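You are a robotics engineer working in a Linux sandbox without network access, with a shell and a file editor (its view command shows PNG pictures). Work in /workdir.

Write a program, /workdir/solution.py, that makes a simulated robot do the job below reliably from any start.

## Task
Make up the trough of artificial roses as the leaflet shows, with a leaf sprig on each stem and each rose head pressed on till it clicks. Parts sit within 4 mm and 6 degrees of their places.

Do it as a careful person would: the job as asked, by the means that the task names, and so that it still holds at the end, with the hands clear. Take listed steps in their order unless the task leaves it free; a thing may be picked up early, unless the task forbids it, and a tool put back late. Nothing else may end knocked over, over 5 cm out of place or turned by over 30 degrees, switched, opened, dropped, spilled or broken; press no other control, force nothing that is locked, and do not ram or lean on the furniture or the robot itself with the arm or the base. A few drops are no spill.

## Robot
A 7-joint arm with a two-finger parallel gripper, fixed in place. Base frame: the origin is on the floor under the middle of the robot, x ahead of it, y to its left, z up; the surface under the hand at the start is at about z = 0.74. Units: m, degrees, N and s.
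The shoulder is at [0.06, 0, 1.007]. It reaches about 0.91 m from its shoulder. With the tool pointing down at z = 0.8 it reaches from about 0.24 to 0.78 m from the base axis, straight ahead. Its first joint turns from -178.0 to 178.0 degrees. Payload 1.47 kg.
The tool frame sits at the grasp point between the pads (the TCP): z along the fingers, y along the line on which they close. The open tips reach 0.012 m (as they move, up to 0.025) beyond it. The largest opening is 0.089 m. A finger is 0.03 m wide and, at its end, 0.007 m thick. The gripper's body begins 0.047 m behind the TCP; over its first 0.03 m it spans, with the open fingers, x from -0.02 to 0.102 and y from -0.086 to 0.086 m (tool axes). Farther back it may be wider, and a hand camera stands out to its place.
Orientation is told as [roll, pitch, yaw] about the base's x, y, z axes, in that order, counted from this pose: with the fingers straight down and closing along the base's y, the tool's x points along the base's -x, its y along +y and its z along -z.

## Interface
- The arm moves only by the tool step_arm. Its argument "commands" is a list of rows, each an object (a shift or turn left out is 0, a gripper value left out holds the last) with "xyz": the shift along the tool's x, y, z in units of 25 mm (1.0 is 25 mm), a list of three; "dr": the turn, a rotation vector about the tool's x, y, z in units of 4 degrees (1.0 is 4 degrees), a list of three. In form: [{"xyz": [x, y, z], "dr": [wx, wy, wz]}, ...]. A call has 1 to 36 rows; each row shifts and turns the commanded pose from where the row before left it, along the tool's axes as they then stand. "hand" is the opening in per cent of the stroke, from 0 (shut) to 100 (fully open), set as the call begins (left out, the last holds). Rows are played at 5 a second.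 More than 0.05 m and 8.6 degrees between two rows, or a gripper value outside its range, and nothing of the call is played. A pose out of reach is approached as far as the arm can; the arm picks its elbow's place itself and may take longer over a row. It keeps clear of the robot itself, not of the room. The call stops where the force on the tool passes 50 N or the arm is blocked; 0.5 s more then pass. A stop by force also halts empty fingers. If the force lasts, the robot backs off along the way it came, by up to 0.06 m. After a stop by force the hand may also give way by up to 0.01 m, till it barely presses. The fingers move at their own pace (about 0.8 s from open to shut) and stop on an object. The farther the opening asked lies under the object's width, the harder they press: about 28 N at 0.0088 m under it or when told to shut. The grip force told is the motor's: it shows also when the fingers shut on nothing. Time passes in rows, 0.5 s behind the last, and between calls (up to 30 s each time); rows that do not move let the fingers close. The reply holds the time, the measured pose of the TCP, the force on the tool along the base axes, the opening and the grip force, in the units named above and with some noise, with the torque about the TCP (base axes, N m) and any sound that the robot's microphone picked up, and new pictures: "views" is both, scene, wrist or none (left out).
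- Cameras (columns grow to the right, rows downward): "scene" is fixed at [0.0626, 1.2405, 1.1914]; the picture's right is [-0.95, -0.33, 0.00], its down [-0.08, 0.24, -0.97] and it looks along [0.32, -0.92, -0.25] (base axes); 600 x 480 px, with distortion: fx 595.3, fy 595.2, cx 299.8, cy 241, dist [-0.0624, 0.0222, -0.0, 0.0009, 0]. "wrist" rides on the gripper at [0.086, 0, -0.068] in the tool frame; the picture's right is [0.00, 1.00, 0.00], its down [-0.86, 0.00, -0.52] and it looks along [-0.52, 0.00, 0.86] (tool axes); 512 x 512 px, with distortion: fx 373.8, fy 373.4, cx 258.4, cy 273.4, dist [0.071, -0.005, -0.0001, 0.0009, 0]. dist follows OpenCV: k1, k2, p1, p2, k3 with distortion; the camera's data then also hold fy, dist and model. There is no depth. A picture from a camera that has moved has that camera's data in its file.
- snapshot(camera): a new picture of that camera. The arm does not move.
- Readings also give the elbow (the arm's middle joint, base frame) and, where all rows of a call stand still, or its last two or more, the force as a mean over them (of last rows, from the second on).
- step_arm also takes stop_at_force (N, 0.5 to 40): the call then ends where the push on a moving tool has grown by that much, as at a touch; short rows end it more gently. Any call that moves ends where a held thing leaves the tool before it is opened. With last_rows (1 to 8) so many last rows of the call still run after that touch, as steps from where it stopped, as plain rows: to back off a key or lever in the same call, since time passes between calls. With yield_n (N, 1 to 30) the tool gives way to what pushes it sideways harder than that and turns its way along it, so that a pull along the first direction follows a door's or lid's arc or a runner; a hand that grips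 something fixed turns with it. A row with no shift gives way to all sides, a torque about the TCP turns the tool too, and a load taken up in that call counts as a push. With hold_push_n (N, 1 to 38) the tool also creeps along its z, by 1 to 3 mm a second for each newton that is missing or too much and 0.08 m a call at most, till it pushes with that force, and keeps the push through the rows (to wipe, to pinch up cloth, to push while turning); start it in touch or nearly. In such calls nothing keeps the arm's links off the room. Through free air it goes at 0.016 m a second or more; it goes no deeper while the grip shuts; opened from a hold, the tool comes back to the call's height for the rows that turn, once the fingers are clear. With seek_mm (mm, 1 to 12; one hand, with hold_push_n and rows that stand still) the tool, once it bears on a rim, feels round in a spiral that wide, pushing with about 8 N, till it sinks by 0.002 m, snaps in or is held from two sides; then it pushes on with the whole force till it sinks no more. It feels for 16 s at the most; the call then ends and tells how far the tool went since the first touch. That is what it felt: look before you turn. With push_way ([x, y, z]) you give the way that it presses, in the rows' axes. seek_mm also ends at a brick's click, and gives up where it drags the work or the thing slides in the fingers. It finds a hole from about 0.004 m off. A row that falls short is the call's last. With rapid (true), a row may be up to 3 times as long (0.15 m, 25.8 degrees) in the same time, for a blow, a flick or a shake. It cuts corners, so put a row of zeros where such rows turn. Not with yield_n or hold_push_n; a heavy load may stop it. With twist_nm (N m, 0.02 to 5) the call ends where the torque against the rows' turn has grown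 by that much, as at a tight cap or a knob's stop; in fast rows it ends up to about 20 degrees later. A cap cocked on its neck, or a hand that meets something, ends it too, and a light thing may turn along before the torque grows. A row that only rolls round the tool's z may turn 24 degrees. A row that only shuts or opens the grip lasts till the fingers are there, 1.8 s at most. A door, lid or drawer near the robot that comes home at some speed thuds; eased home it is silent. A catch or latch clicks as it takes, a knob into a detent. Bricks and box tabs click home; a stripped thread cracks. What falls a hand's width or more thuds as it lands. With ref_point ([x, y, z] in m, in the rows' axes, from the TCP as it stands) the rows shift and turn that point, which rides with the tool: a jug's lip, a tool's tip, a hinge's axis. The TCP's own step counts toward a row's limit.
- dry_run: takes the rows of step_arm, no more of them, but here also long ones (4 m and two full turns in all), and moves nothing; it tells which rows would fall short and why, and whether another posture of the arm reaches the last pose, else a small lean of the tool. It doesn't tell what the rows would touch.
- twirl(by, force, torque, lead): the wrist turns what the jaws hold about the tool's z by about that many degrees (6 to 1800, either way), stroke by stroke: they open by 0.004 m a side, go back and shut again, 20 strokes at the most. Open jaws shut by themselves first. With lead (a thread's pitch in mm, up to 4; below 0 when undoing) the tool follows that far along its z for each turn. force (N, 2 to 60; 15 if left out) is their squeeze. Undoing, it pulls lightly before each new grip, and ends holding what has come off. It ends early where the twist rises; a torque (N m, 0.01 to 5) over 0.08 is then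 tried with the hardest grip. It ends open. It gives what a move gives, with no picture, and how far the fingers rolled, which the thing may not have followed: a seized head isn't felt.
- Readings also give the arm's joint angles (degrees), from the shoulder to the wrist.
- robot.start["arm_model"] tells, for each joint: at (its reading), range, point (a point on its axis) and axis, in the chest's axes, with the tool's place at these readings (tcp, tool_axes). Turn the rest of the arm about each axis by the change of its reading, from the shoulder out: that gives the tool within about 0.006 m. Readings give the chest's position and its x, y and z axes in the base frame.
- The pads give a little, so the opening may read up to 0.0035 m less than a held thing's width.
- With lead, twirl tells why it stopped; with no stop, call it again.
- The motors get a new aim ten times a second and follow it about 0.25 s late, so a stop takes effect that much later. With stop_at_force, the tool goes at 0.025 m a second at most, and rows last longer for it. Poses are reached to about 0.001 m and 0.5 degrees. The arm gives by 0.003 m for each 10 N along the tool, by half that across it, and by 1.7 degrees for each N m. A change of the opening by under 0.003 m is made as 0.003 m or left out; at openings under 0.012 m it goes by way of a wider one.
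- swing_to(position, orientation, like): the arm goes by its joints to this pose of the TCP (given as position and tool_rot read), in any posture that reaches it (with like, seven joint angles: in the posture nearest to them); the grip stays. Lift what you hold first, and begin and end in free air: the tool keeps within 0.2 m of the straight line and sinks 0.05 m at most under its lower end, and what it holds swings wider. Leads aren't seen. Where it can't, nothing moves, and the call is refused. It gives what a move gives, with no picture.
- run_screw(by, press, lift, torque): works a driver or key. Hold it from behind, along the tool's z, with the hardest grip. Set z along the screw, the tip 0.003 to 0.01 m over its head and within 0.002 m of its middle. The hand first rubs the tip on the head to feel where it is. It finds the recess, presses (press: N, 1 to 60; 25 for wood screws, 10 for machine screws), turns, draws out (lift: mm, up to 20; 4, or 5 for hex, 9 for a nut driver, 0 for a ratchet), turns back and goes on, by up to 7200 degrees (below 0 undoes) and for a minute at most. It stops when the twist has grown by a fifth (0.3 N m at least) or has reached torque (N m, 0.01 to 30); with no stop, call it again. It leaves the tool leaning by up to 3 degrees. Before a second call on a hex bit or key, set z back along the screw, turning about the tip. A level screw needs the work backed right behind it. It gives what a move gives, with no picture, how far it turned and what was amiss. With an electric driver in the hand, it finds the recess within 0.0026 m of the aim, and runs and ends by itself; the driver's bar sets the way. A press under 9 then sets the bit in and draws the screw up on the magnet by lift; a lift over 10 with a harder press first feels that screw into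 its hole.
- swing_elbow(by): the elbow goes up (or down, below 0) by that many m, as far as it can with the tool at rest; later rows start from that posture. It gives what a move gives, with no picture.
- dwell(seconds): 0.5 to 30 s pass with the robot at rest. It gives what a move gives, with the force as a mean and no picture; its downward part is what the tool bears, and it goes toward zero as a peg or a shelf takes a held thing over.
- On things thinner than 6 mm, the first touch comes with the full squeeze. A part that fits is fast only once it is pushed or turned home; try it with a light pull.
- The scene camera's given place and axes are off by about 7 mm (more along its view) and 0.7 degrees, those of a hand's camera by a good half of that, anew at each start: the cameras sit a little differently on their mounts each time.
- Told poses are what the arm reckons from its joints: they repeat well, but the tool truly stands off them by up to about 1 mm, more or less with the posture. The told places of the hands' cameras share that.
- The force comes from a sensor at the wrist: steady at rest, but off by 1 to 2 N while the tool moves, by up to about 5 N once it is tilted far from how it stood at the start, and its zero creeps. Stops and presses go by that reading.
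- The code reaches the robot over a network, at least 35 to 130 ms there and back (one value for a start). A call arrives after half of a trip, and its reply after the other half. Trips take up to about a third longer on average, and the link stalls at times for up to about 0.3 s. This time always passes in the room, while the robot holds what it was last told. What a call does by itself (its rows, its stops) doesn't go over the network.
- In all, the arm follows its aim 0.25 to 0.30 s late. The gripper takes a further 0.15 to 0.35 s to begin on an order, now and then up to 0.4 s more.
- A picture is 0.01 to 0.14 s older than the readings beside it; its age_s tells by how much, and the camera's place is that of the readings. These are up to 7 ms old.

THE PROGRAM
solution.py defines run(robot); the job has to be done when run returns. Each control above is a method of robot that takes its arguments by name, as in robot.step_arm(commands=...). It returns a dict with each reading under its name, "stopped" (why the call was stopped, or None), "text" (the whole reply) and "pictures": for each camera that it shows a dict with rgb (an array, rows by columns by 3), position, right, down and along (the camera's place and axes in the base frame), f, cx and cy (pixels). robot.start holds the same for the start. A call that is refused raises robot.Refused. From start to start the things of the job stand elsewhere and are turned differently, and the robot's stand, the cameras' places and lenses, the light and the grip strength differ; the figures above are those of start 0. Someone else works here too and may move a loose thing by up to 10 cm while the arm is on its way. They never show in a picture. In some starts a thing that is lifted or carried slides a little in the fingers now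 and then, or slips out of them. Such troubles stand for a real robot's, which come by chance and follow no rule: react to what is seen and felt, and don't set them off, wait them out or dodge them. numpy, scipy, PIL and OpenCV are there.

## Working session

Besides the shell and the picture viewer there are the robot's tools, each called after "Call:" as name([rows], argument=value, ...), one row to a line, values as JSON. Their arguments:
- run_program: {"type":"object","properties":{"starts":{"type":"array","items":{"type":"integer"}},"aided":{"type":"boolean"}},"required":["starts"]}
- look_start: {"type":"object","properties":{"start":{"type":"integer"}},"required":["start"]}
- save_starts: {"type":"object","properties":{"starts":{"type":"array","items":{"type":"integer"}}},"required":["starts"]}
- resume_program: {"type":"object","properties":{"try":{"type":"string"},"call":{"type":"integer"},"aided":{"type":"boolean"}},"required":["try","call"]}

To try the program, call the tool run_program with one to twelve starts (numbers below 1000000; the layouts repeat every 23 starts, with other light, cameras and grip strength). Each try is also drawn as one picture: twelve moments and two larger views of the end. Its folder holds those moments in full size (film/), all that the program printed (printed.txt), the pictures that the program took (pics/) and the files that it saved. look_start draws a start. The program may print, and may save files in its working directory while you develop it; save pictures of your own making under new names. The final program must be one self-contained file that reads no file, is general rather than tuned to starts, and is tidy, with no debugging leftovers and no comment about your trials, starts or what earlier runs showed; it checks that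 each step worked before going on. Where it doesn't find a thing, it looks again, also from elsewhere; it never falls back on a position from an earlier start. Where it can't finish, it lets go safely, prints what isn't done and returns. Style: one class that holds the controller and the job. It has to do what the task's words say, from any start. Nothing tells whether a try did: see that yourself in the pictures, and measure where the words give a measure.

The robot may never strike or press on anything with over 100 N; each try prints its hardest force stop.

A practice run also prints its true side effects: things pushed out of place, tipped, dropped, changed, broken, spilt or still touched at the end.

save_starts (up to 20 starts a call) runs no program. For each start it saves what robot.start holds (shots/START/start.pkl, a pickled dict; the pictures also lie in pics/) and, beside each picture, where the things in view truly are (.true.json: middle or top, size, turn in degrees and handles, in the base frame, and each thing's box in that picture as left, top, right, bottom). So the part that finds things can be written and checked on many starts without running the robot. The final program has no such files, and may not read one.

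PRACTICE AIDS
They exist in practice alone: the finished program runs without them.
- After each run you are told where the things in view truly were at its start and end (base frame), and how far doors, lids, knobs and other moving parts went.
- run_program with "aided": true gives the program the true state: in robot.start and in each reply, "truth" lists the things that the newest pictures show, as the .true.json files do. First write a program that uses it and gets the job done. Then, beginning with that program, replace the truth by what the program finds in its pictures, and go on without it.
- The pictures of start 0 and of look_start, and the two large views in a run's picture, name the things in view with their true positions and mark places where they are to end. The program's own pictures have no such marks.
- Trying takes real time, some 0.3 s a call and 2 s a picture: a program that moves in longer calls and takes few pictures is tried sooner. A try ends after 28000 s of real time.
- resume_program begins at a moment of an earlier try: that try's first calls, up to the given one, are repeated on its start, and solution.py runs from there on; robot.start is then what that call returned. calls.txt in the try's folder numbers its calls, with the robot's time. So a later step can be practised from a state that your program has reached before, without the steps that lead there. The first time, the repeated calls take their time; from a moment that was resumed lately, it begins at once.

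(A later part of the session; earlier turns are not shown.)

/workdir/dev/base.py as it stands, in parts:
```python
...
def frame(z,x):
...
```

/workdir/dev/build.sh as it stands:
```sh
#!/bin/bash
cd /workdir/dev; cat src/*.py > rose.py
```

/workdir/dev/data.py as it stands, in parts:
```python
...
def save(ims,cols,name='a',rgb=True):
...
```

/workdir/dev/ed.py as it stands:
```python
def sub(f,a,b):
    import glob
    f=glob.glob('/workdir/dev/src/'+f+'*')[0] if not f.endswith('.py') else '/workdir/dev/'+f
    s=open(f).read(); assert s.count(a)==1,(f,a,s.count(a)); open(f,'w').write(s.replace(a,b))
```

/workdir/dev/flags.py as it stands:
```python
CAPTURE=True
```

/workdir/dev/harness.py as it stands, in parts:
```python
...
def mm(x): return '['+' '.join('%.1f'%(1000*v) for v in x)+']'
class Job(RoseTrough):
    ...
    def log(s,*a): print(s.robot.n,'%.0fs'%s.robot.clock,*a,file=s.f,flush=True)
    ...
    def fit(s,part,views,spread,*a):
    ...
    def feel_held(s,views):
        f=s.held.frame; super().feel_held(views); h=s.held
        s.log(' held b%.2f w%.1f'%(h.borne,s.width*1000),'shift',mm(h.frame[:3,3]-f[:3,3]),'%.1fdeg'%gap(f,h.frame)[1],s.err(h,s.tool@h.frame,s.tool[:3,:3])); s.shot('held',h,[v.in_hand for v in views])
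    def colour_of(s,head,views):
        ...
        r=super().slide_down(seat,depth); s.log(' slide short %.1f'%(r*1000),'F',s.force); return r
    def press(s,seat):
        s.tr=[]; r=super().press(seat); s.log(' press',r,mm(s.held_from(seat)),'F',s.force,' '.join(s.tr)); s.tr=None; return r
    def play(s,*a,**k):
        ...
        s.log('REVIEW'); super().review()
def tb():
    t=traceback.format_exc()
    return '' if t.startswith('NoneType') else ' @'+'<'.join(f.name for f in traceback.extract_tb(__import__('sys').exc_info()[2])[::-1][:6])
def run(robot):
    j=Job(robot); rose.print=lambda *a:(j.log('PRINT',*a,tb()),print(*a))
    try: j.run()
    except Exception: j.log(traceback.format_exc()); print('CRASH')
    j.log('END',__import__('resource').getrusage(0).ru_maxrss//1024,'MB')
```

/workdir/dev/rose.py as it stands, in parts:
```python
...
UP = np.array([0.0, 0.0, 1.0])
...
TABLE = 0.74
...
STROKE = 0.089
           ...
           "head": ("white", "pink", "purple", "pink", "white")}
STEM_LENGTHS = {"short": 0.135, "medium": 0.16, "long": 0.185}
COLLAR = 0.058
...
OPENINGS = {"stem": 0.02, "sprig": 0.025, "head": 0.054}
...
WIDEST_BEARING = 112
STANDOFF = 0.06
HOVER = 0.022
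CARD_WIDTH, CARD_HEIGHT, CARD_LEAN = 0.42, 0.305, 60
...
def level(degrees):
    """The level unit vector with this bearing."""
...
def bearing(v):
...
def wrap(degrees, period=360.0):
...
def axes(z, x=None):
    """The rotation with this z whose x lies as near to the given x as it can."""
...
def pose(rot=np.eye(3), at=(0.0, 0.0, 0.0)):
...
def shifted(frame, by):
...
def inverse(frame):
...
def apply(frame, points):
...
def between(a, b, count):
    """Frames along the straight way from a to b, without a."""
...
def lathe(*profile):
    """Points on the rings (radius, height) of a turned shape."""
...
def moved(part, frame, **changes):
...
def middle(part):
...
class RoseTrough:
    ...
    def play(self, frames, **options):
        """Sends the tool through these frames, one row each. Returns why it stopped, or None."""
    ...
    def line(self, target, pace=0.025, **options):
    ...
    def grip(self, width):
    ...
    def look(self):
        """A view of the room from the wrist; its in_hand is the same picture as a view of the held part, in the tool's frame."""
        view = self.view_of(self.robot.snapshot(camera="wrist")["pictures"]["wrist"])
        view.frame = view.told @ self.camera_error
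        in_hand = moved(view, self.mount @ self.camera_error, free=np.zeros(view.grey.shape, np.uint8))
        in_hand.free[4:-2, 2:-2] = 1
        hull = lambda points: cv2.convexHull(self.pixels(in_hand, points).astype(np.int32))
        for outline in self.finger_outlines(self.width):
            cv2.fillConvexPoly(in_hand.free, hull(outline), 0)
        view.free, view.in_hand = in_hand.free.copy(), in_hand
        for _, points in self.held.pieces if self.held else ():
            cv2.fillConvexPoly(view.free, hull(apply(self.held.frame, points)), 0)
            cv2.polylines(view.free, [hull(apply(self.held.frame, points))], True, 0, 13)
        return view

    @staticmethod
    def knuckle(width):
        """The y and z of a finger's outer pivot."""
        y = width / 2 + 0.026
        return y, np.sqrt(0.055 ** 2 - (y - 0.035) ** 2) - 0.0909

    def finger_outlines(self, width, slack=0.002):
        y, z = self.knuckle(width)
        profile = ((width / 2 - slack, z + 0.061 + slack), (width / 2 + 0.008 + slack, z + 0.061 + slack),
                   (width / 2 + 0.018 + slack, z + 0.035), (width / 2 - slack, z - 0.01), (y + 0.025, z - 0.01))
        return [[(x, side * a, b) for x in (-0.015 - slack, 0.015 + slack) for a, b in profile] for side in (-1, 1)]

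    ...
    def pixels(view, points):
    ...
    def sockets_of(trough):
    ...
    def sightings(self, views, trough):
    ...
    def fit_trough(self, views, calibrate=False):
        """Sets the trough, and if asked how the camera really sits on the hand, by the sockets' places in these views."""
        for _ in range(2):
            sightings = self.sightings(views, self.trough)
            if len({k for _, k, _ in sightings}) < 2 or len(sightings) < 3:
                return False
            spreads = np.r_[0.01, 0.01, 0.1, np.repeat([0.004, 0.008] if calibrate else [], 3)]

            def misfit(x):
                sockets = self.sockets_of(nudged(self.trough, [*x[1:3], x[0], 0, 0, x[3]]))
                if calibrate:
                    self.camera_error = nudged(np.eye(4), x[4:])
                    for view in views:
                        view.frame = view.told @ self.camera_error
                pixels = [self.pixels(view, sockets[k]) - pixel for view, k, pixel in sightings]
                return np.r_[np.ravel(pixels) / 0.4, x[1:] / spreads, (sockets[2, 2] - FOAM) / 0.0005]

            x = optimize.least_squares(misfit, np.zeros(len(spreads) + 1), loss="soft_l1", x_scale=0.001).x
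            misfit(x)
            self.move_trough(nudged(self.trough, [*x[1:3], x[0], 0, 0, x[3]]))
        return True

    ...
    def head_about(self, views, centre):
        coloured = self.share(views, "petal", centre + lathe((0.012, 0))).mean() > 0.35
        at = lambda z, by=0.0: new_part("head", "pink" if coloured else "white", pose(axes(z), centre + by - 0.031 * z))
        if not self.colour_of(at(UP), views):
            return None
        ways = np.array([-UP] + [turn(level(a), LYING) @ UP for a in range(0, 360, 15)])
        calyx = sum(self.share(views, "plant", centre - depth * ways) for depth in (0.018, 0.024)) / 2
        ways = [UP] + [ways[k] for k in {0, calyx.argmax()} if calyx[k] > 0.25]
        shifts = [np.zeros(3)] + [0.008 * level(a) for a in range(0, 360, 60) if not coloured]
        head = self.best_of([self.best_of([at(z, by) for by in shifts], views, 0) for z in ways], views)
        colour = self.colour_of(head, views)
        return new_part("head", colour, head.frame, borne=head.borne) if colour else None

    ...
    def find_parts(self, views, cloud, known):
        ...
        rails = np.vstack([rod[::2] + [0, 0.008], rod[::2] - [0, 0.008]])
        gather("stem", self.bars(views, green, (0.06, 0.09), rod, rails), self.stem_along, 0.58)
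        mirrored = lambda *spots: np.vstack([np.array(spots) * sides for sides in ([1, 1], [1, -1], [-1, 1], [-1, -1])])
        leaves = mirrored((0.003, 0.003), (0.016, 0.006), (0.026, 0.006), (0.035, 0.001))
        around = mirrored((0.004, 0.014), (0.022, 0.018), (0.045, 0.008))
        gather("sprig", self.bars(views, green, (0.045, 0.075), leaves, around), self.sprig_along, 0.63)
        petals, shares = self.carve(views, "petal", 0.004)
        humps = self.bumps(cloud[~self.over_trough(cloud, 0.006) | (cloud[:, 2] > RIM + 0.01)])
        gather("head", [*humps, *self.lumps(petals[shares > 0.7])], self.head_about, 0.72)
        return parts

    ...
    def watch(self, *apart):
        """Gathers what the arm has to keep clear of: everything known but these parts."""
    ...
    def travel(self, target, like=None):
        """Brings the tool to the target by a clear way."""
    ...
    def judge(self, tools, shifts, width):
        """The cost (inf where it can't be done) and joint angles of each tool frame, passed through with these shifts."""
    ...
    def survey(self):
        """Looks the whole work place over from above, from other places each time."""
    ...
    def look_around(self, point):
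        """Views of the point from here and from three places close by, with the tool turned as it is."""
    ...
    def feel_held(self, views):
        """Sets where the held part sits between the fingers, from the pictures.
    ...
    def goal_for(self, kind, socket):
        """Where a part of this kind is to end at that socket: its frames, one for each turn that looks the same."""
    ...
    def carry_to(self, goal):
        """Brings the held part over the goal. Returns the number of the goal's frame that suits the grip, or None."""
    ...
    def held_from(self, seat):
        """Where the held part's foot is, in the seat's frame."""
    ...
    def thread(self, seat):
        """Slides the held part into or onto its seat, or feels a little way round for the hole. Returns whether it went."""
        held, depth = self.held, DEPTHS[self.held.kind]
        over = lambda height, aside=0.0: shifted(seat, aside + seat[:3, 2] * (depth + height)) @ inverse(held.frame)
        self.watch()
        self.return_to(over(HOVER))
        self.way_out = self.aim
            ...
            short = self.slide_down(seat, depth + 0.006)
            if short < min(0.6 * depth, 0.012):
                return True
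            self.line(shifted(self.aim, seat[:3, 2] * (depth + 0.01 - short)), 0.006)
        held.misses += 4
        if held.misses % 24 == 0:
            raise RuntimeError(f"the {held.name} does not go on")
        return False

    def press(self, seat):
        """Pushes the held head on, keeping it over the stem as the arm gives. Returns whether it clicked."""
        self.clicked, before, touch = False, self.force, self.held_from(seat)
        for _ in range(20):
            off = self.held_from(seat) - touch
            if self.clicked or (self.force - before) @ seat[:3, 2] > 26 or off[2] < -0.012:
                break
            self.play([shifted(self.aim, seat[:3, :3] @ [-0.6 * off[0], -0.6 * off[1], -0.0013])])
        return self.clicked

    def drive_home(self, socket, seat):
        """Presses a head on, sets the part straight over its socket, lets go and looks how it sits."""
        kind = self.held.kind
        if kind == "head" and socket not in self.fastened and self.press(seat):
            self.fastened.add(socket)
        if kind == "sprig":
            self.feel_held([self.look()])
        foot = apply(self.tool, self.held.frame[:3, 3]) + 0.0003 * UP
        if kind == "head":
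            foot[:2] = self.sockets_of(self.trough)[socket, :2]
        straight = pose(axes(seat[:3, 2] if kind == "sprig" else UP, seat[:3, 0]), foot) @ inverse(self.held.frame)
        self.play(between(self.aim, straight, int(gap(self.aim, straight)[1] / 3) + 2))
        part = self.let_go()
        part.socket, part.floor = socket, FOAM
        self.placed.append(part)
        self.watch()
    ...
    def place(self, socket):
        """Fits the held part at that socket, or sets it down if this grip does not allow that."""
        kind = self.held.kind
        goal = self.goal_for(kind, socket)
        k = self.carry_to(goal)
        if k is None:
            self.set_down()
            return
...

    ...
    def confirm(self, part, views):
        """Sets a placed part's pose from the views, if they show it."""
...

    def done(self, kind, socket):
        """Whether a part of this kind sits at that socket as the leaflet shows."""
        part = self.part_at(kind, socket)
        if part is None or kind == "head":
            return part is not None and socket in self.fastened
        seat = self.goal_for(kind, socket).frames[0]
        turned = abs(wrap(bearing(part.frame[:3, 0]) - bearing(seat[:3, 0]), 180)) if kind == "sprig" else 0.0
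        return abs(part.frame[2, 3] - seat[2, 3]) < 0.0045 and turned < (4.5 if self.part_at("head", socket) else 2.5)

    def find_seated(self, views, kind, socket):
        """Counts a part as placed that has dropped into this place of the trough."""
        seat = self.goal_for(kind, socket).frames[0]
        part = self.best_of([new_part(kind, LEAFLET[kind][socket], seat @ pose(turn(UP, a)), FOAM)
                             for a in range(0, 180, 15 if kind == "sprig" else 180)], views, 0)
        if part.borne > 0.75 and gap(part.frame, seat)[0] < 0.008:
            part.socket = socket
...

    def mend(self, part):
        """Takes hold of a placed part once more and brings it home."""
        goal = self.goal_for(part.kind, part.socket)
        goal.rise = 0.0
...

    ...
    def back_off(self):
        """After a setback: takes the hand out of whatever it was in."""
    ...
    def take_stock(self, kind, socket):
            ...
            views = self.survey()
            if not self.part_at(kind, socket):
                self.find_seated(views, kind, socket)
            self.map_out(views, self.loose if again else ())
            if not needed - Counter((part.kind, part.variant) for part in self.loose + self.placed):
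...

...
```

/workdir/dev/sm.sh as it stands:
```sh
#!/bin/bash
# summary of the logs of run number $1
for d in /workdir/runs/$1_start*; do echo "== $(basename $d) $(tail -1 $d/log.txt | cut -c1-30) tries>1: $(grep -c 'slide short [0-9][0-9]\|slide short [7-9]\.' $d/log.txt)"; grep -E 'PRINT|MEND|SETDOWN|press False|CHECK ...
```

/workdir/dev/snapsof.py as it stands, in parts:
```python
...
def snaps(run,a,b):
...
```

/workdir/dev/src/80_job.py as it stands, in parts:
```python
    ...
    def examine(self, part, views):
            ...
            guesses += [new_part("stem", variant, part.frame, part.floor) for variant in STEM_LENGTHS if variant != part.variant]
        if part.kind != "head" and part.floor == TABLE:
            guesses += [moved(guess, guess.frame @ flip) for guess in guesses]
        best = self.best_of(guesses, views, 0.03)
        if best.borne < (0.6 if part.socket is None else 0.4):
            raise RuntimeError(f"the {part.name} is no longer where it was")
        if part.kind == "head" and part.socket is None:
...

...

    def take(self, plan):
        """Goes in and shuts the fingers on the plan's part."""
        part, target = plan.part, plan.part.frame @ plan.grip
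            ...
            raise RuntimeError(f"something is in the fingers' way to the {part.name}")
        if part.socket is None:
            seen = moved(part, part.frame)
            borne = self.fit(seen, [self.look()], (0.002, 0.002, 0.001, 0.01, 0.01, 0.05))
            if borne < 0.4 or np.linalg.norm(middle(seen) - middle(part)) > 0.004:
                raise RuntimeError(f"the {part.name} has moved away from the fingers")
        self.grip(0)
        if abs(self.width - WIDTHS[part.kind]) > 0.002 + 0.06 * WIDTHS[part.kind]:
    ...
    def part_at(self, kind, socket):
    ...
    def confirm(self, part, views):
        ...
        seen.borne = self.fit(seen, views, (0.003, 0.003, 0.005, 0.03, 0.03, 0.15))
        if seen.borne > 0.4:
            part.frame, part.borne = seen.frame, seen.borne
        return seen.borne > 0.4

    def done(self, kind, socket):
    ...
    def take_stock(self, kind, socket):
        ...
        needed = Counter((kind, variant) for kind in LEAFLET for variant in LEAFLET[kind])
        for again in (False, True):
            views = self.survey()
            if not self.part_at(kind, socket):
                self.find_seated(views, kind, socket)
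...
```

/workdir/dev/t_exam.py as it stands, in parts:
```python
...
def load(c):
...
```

View /workdir/dev/a.png

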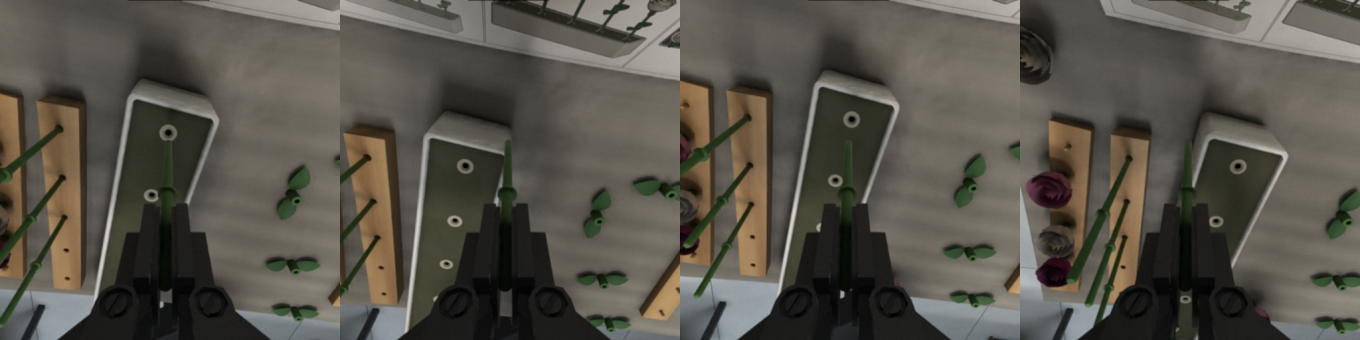

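```bash
cd /workdir/dev; cat > /tmp/x.py <<'E'
import sys; sys.path.insert(0,'/workdir/dev')
from snapsof import *
import rose
rose.OPENINGS['head']=.0059
c=Bag(run='018_start14',n0=172,files=snaps('018_start14',187,196),variant='white'); j,V,t=load(c)
print([[k for _,k,_ in j.sightings([v],j.trough)] for v in V]); T=j.trough
ims=[]
for v in V:
    im=(255*(v.rgb/v.rgb.max())**.6).astype(np.uint8); im[v.free==0]//=2
    for s in j.sockets_of(j.trough): cv2.polylines(im,[(j.pixels(v,s+lathe((.008,0)))*16).astype(np.int32)],True,(255,0,0),1,cv2.LINE_AA,4)
    ims.append(im[100:460,130:390])
save(ims,4)
print(j.fit_trough(V),(j.trough-T)[:3,3]*1000,[[k for _,k,_ in j.sightings([v],j.trough)] for v in V])
E
python3 /tmp/x.py; grep -n "MAP" ../runs/018_start14/log.txt | head -2 | cut -c1-200;  awk '$1>=196 && $1<=235' ../runs/018_start14/log.txt | cut -c1-150
```

```text
[[4], [4], [3, 4], [4]]
True [-0.61174415  0.25019433 -0.18216248] [[4], [4], [3, 4], [4]]
5:64 63s MAP 21 loose 14 [] cam [2.8 5.9 6.4] trough [233.5 487.9 809.8]
6:131 143s MAP 32 loose 15 [] cam [2.8 5.9 6.4] trough [233.4 488.1 810.5]
196 238s PRINT setback: the trough is no longer where it was  @place<advance<attempt
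217 261s  held b0.97 w5.9 shift [1.9 -0.1 -0.0] 0.9deg err[-0.4 -0.3 0.2] tilt0.8/0
219 262s  held b0.97 w5.9 shift [-0.3 0.0 0.0] 0.1deg err[-0.7 -0.4 -0.6] tilt0.1/1
222 270s     step_arm stopped in row 26: the force on the tool changed by as much as was ask [-0.4, 0.6, 0.4]
222 270s  slide short 0.9 F [-0.4  0.6  0.4]
232 278s CHECK True short stem 4 b0.99 off [0.8 0.5 1.6] err[0.2 -0.5 0.4] tilt0.8/1 
232 278s PLAN medium stem socket 1 [0.202 0.594 0.826] cost 0.0 theta 0 0s
```

View /workdir/dev/a.png

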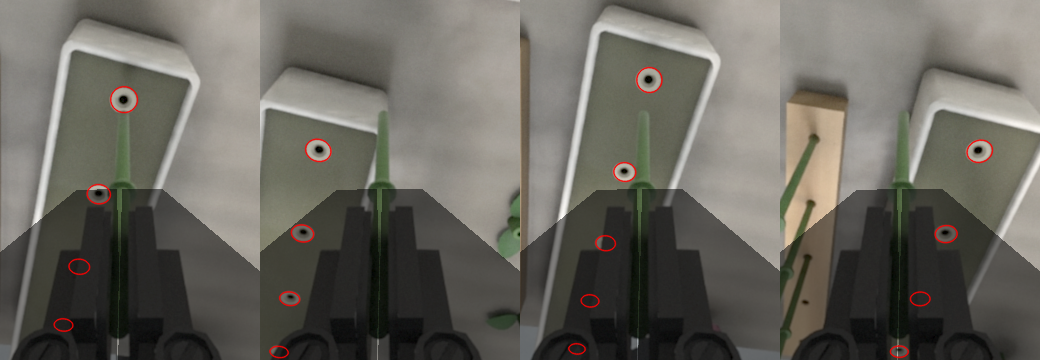

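```bash
cd /workdir/dev; python3 - <<'E'
from ed import sub
sub('40','if len({k for _, k, _ in sightings}) < 2 or len(sightings) < 3:','if len(sightings) < 3:')
sub('65','self.head_about, 0.72)','self.head_about, 0.55)')
sub('65','''        shifts = [np.zeros(3)] + [0.008 * level(a) for a in range(0, 360, 60) if not coloured]
''','''        shifts = [np.zeros(3)] + ([] if coloured else [0.014 * UP, -0.014 * UP, *(0.008 * level(a) for a in range(0, 360, 60))])
''')
# masks
sub('30','''        hull = lambda points: cv2.convexHull(self.pixels(in_hand, points).astype(np.int32))
        for outline in self.finger_outlines(self.width):
            cv2.fillConvexPoly(in_hand.free, hull(outline), 0)
        view.free, view.in_hand = in_hand.free.copy(), in_hand
        for _, points in self.held.pieces if self.held else ():
            cv2.fillConvexPoly(view.free, hull(apply(self.held.frame, points)), 0)
            cv2.polylines(view.free, [hull(apply(self.held.frame, points))], True, 0, 13)
        return view
''','''        for outline in self.finger_outlines(self.width):
            self.blank(in_hand, outline, 1)
        view.free, view.in_hand = in_hand.free.copy(), in_hand
        if self.held:
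            self.leave_out(view, moved(self.held, self.tool @ self.held.frame))
        return view

    def blank(self, view, points, rim):
        """Marks the patch of the picture that these points span, with a rim (pixels), as hidden."""
        hull = cv2.convexHull(self.pixels(view, points).astype(np.int32))
        cv2.fillConvexPoly(view.free, hull, 0)
        cv2.polylines(view.free, [hull], True, 0, rim)

    def leave_out(self, view, part):
        for _, points in part.pieces:
            points = apply(part.frame, points)
            if apply(inverse(view.frame), points)[:, 2].min() > 0.01:
                self.blank(view, points, 13)
''')
sub('80','''        if part.socket is None:
            seen = moved(part, part.frame)
            borne = self.fit(seen, [self.look()], (0.002, 0.002, 0.001, 0.01, 0.01, 0.05))
            if borne < 0.4 or np.linalg.norm(middle(seen) - middle(part)) > 0.004:
                raise RuntimeError(f"the {part.name} has moved away from the fingers")
''','''        if part.socket is None and not self.still_there(part):
            raise RuntimeError(f"the {part.name} has moved away from the fingers")
''')
sub('80','''    def take(self, plan):
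''','''    def still_there(self, part):
        """Whether the part shows between the open fingers as it should; stems that stand in the way are left out."""
        view, seen = self.look(), moved(part, part.frame)
        for other in self.loose:
            if other.kind == "stem" and other is not part:
                self.leave_out(view, other)
        borne = self.fit(seen, [view], (0.002, 0.002, 0.001, 0.01, 0.01, 0.05))
        return borne > 0.4 and np.linalg.norm(middle(seen) - middle(part)) < 0.004

    def take(self, plan):
''')
sub('80','''        if part.kind != "head" and part.floor == TABLE:
            guesses += [moved(guess, guess.frame @ flip) for guess in guesses]
''','''        if part.kind != "head" and part.floor == TABLE:
            guesses += [moved(guess, guess.frame @ flip) for guess in guesses]
        if part.kind == "head" and part.socket is None:
            guesses += filter(None, [self.head_about(views, middle(part))])
''')
sub('80','if best.borne < (0.6 if part.socket is None else 0.4):','if best.borne < (0.66 if part.socket is None else 0.45):')
sub('80','''        if seen.borne > 0.4:
            part.frame, part.borne = seen.frame, seen.borne
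        return seen.borne > 0.4
''','''        if seen.borne > 0.45:
            part.frame, part.borne = seen.frame, seen.borne
        return seen.borne > 0.45
''')
sub('80','''        for again in (False, True):
            views = self.survey()
''','''        if not self.part_at(next((later for later in ("head", "sprig") if later != kind and self.part_at(later, socket)), None), socket):
            pass
        for again in (False, True):
            views = self.survey()
''')
sub('80','''        if not self.part_at(next((later for later in ("head", "sprig") if later != kind and self.part_at(later, socket)), None), socket):
            pass
''','''        stack = [part for part in self.placed if part.socket == socket]
        if stack and max(stack, key=lambda part: part.frame[2, 3]).kind == kind:
            self.placed = [part for part in self.placed if part is not self.part_at(kind, socket)]
''')
sub('harness.py',"s.log(' held b%.2f w%.1f'%(h.borne,s.width*1000)","s.log(' held b%.2f w%.1f g%.0f'%(h.borne,s.width*1000,s.robot.last['gripper_force'])")
E
grep -n "def thread" -A52 src/80_job.py | head -5; ./build.sh
```

```text
206:    def thread(self, seat):
207-        """Slides the held part into or onto its seat, or feels a little way round for the hole. Returns whether it went."""
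208-        held, depth = self.held, DEPTHS[self.held.kind]
209-        over = lambda height, aside=0.0: shifted(seat, aside + seat[:3, 2] * (depth + height)) @ inverse(held.frame)
210-        self.watch()
```

```bash
cd /workdir/dev; python3 - <<'E'
from ed import sub
sub('80','''        stack = [part for part in self.placed if part.socket == socket]
        if stack and max(stack, key=lambda part: part.frame[2, 3]).kind == kind:
            self.placed = [part for part in self.placed if part is not self.part_at(kind, socket)]
''','')
sub('80','''            if not self.part_at(kind, socket):
                self.find_seated(views, kind, socket)
''','''            if not self.part_at(NEXT[kind], socket):
                self.find_seated(views, kind, socket)
''')
sub('00','STEM_LENGTHS =','NEXT = {"stem": "sprig", "sprig": "head", "head": None}\nSTEM_LENGTHS =')
sub('80','''        """Counts a part as placed that has dropped into this place of the trough."""
''','''        """Counts this place of the trough as taken if a part shows there, however it got there, and else as free."""
        self.placed = [part for part in self.placed if (part.kind, part.socket) != (kind, socket)]
''')
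sub('80','if part.borne > 0.75 and gap','if part.borne > 0.58 and gap')
sub('80','''            if short < min(0.6 * depth, 0.012):
''','''            if short < min(0.6 * depth, 0.012) and (short > -0.005 or held.kind == "stem"):
''')
sub('80','''        held.misses += 4
        if held.misses % 24 == 0:
            raise RuntimeError(f"the {held.name} does not go on")
        return False

    def press(self, seat):
        """Pushes the held head on, keeping it over the stem as the arm gives. Returns whether it clicked."""
        self.clicked, before, touch = False, self.force, self.held_from(seat)
        for _ in range(20):
            off = self.held_from(seat) - touch
            if self.clicked or (self.force - before) @ seat[:3, 2] > 26 or off[2] < -0.012:
                break
            self.play([shifted(self.aim, seat[:3, :3] @ [-0.6 * off[0], -0.6 * off[1], -0.0013])])
        return self.clicked

    def drive_home(self, socket, seat):
        """Presses a head on, sets the part straight over its socket, lets go and looks how it sits."""
        kind = self.held.kind
        if kind == "head" and socket not in self.fastened and self.press(seat):
            self.fastened.add(socket)
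        if kind == "sprig":
''','''        held.misses += 4
        if held.misses % 24 == 0:
            raise RuntimeError(f"the {held.name} does not go on")
        return False

    def press(self, socket):
        """Pushes the head down its stem till it clicks, keeping the hand over it as the arm gives. Returns the last push."""
        stem = self.part_at("stem", socket).frame[:3, :3]
        self.clicked, before, touch = False, self.force, self.tool[:3, 3]
        for _ in range(24):
            off, push = (self.tool[:3, 3] - touch) @ stem, (self.force - before) @ stem[:, 2]
            if self.clicked or push > FIRM_PUSH or off[2] < -0.008:
                break
            self.play([shifted(self.aim, stem @ [-0.6 * off[0], -0.6 * off[1], -0.0013])])
        if self.clicked:
            self.fastened.add(socket)
        return push

    def drive_home(self, socket, seat):
        """Presses a head on, sets the part straight over its socket, lets go and looks how it sits."""
        kind = self.held.kind
        if kind == "head":
            self.press(socket)
            if socket not in self.fastened:
                self.feel_held([self.look()])
                if np.linalg.norm(self.held_from(seat)) > 0.005:
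                    self.held.misses += 4
                    raise RuntimeError(f"the {self.held.name} is not on its stem")
        if kind == "sprig":
''')
sub('00','STANDOFF = 0.06\n','FIRM_PUSH = 26\nSTANDOFF = 0.06\n')
sub('80','''        """Fits the held part at that socket, or sets it down if this grip does not allow that."""
        kind = self.held.kind
        goal = self.goal_for(kind, socket)
        k = self.carry_to(goal)
''','''        """Fits the held part at that socket, or sets it down, to be gripped anew, if it does not go with this grip."""
        kind = self.held.kind
        goal = self.goal_for(kind, socket)
        k = self.carry_to(goal) if self.held.misses < (48 if kind == "stem" else 12) else None
''')
sub('80','''    def mend(self, part):
        """Takes hold of a placed part once more and brings it home."""
''','''    def push_on(self, head):
        """Presses a head that sits loose on its stem home with the shut fingertips."""
        tip = self.knuckle(0.0)[1] + 0.061
        tools = np.array([pose(axes(-UP, level(a)), apply(head.frame, UP * (head.length + tip + HOVER))) for a in range(0, 360, 15)])
        self.watch()
        costs, q = self.judge(tools, [-UP * HOVER / 2], 0.0)
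        if np.isinf(costs.min()):
            raise RuntimeError(f"the {head.name} can't be reached from above")
        self.grip(0)
        self.travel(tools[costs.argmin()], q[costs.argmin()])
        self.way_out = self.aim
        self.play(between(self.aim, shifted(self.aim, -UP * (HOVER + 0.008)), 25), stop_at_force=3)
        firm = self.press(head.socket) > FIRM_PUSH
        self.back_off()
        self.grip(OPENINGS["head"])
        if firm and self.confirm(head, self.look_around(middle(head))) and self.in_place(head):
            self.fastened.add(head.socket)
        if head.socket not in self.fastened:
            raise RuntimeError(f"the {head.name} does not click")

    def mend(self, part):
        """Brings a placed part home: a head by a push, another part by taking hold of it once more."""
        if part.kind == "head":
            self.push_on(part)
            return
''')
sub('80','''        part = self.part_at(kind, socket)
        if part is None or kind == "head":
            return part is not None and socket in self.fastened
        seat = self.goal_for(kind, socket).frames[0]
        turned = abs(wrap(bearing(part.frame[:3, 0]) - bearing(seat[:3, 0]), 180)) if kind == "sprig" else 0.0
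        return abs(part.frame[2, 3] - seat[2, 3]) < 0.0045 and turned < (4.5 if self.part_at("head", socket) else 2.5)
''','''        part = self.part_at(kind, socket)
        return part is not None and (socket in self.fastened if kind == "head" else self.in_place(part))
''')
sub('80','''    def done(self, kind, socket):
''','''    def in_place(self, part):
        """Whether a placed part is down on its seat and, if it is a sprig, has its leaves across the trough."""
        seat = self.goal_for(part.kind, part.socket).frames[0]
        turned = abs(wrap(bearing(part.frame[:3, 0]) - bearing(seat[:3, 0]), 180)) if part.kind == "sprig" else 0.0
        return abs(part.frame[2, 3] - seat[2, 3]) < 0.0045 and turned < (4.5 if self.part_at("head", part.socket) else 2.5)

    def done(self, kind, socket):
''')
sub('harness.py',"""    def press(s,seat):
        s.tr=[]; r=super().press(seat); s.log(' press',r,mm(s.held_from(seat)),'F',s.force,' '.join(s.tr)); s.tr=None; return r""","""    def press(s,k):
        s.tr=[]; r=super().press(k); s.log(' press',s.clicked,'F',s.force,' '.join(s.tr)); s.tr=None; return r""")
E
./build.sh; grep -n "def grip\b" -A4 rose.py;  grep -n "def back_off" -A9 rose.py; cd ../runs; awk '$1>=375 && $1<=420' 018_start0/log.txt | cut -c1-140; awk '$1>=372 && $1<=390' 018_start15/log.txt | cut -c1-140
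```

```text
309:    def grip(self, width):
310-        self.opening = width or self.opening
311-        self.play([self.aim], hand=float(np.clip(100 * width / STROKE, 0, 100)))
312-
313-    # ---------------------------------------------------------------- pictures
1545:    def back_off(self):
1546-        """After a setback: takes the hand out of whatever it was in."""
1547-        way_out, self.way_out = self.way_out, None
1548-        if way_out is not None:
1549-            if not self.held:
1550-                self.grip(max(self.width + 0.006, self.opening))
1551-            self.play(between(self.aim, way_out, int(gap(self.aim, way_out)[0] / 0.008) + 2))
1552-
1553-    def attempt(self, step, *arguments):
1554-        """Takes a step of the job. Returns False after a setback, which calls for a new survey."""
375 434s CHECK True long stem 2 b0.98 off [-0.2 0.9 0.9] err[-0.2 -0.2 1.5] tilt0.2/0 
375 434s PLAN leaf sprig socket 0 [ 0.362 -0.127  0.75 ] cost 2.8 theta 0 1s
385 445s  examine 4 leaf sprig b0.99 err[0.6 0.4 1.2] tilt0.6/0 yaw0.0
388 451s  atgrasp b1.00 [0.6 -0.0 0.6] err[1.2 0.4 1.9] tilt0.7/0 yaw0.0
391 455s  held b1.00 w13.6 shift [-0.2 -0.3 -2.1] 0.5deg err[0.8 -0.0 -3.0] tilt0.9/1 yaw1.2
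400 464s  stem 4 b0.97 err[0.4 0.5 -0.4] tilt0.2/0
400 464s  held b0.92 w13.2 shift [-0.1 -0.0 0.0] 4.5deg err[0.5 0.1 -4.0] tilt0.3/1 yaw1.2
402 465s  held b0.94 w13.2 shift [0.1 0.1 -0.1] 0.1deg err[0.8 -0.1 -3.3] tilt0.6/1 yaw0.8
405 473s     step_arm stopped in row 28: the force on the tool changed by as much as was ask [-0.3, 0.3, 0.3]
405 473s  slide short 4.0 F [-0.3  0.3  0.3]
406 473s  held b0.77 w13.2 shift [-0.1 0.2 2.1] 1.5deg err[0.7 0.1 -0.9] tilt0.1/1 yaw2.3
416 482s CHECK True leaf sprig 0 b0.92 off [0.6 -0.4 1.3] err[0.9 1.0 0.4] tilt0.7/0 yaw0.2 yawoff -2.5
416 482s MEND leaf sprig 0
372 416s  stem 4 b1.00 err[0.1 0.5 0.1] tilt0.2/0
372 416s  held b0.93 w13.6 shift [0.2 0.0 -0.1] 0.7deg err[0.1 0.3 -1.0] tilt0.4/2 yaw1.1
374 418s  held b0.94 w13.6 shift [-0.2 -0.1 0.0] 0.3deg err[0.0 -0.1 -0.9] tilt0.1/2 yaw1.7
377 426s     step_arm stopped in row 31: the force on the tool changed by as much as was ask [-1.0, 0.1, 0.3]
377 426s  slide short 1.0 F [-1.   0.1  0.3]
378 426s  held b0.79 w13.6 shift [-0.3 -0.1 -0.5] 1.1deg err[-0.3 -0.2 -1.5] tilt0.6/2 yaw2.5
388 434s CHECK True leaf sprig 1 b0.91 off [0.6 -0.3 1.1] err[-0.5 1.1 1.2] tilt1.2/0 yaw-0.3 yawoff -2.6
388 434s MEND leaf sprig 1
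```

```bash
cd /workdir/dev; python3 - <<'E'
from ed import sub
sub('80','''        if kind == "sprig":
            self.feel_held([self.look()])
''','')
sub('80','''        self.travel(tools[costs.argmin()], q[costs.argmin()])
        self.way_out = self.aim
        self.play(between(self.aim, shifted(self.aim, -UP * (HOVER + 0.008)), 25), stop_at_force=3)
        firm = self.press(head.socket) > FIRM_PUSH
        self.back_off()
''','''        above = tools[costs.argmin()]
        self.travel(above, q[costs.argmin()])
        self.play(between(self.aim, shifted(above, -UP * (HOVER + 0.008)), 25), stop_at_force=3)
        firm = self.press(head.socket) > FIRM_PUSH
        self.line(above, 0.006)
''')
sub('harness.py',"def tb():",'''class Faulty(Job):
    """dev only: lets parts fall on purpose, to practise the recovery"""
    def __init__(s,r):
        super().__init__(r); import os,flags; s.rng=np.random.default_rng(int(os.getcwd().split('start')[1])); s.count=Counter(); s.dropping=False
        s.when={k:set(s.rng.choice(5,n,replace=False)) for k,n in flags.DROPS.items()}; s.nopress=flags.NOPRESS
    def carry_to(s,goal):
        k=s.held.kind; key=(k,goal.socket); s.dropping=goal.socket in s.when.get(k,()) and not s.count[key]; s.count[key]+=1
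        s.left=s.rng.uniform(.1,.9)*np.linalg.norm((goal.frames[0][:3,3]-s.tool[:3,3])[:2])
        try: return super().carry_to(goal)
        finally: s.dropping=False
    def go(s,frames,**o):
        if s.dropping:
            run=np.cumsum([np.linalg.norm((b-a)[:2,3]) for a,b in zip([s.aim]+frames,frames)])
            if run[-1]>s.left:
                super().go(frames[:int(np.searchsorted(run,s.left))+1]); name=s.held.name; s.log('DROP',name,(s.tool@s.held.frame)[:3,3].round(3)); s.held=None
                s.play([s.aim],hand=100*(s.width+.014)/STROKE); s.play([s.aim],hand=0); raise RuntimeError(f'the {name} was let fall')
            s.left-=run[-1]
        super().go(frames,**o)
    def press(s,k):
        if s.held and k in s.nopress: s.log('NOPRESS'); return 0
        return super().press(k)
def tb():''')
sub('harness.py',"j=Job(robot); rose","import flags; j=(Faulty if flags.DROPS or flags.NOPRESS else Job)(robot); rose")
E
printf "DROPS={'stem':1,'sprig':2,'head':2}\nNOPRESS=(1,)\n" > flags.py; ./build.sh; python3 -c "import harness"; sed -i "s/PRINT|MEND/DROP|PRINT|MEND/" sm.sh
```

```text
(no output)
```

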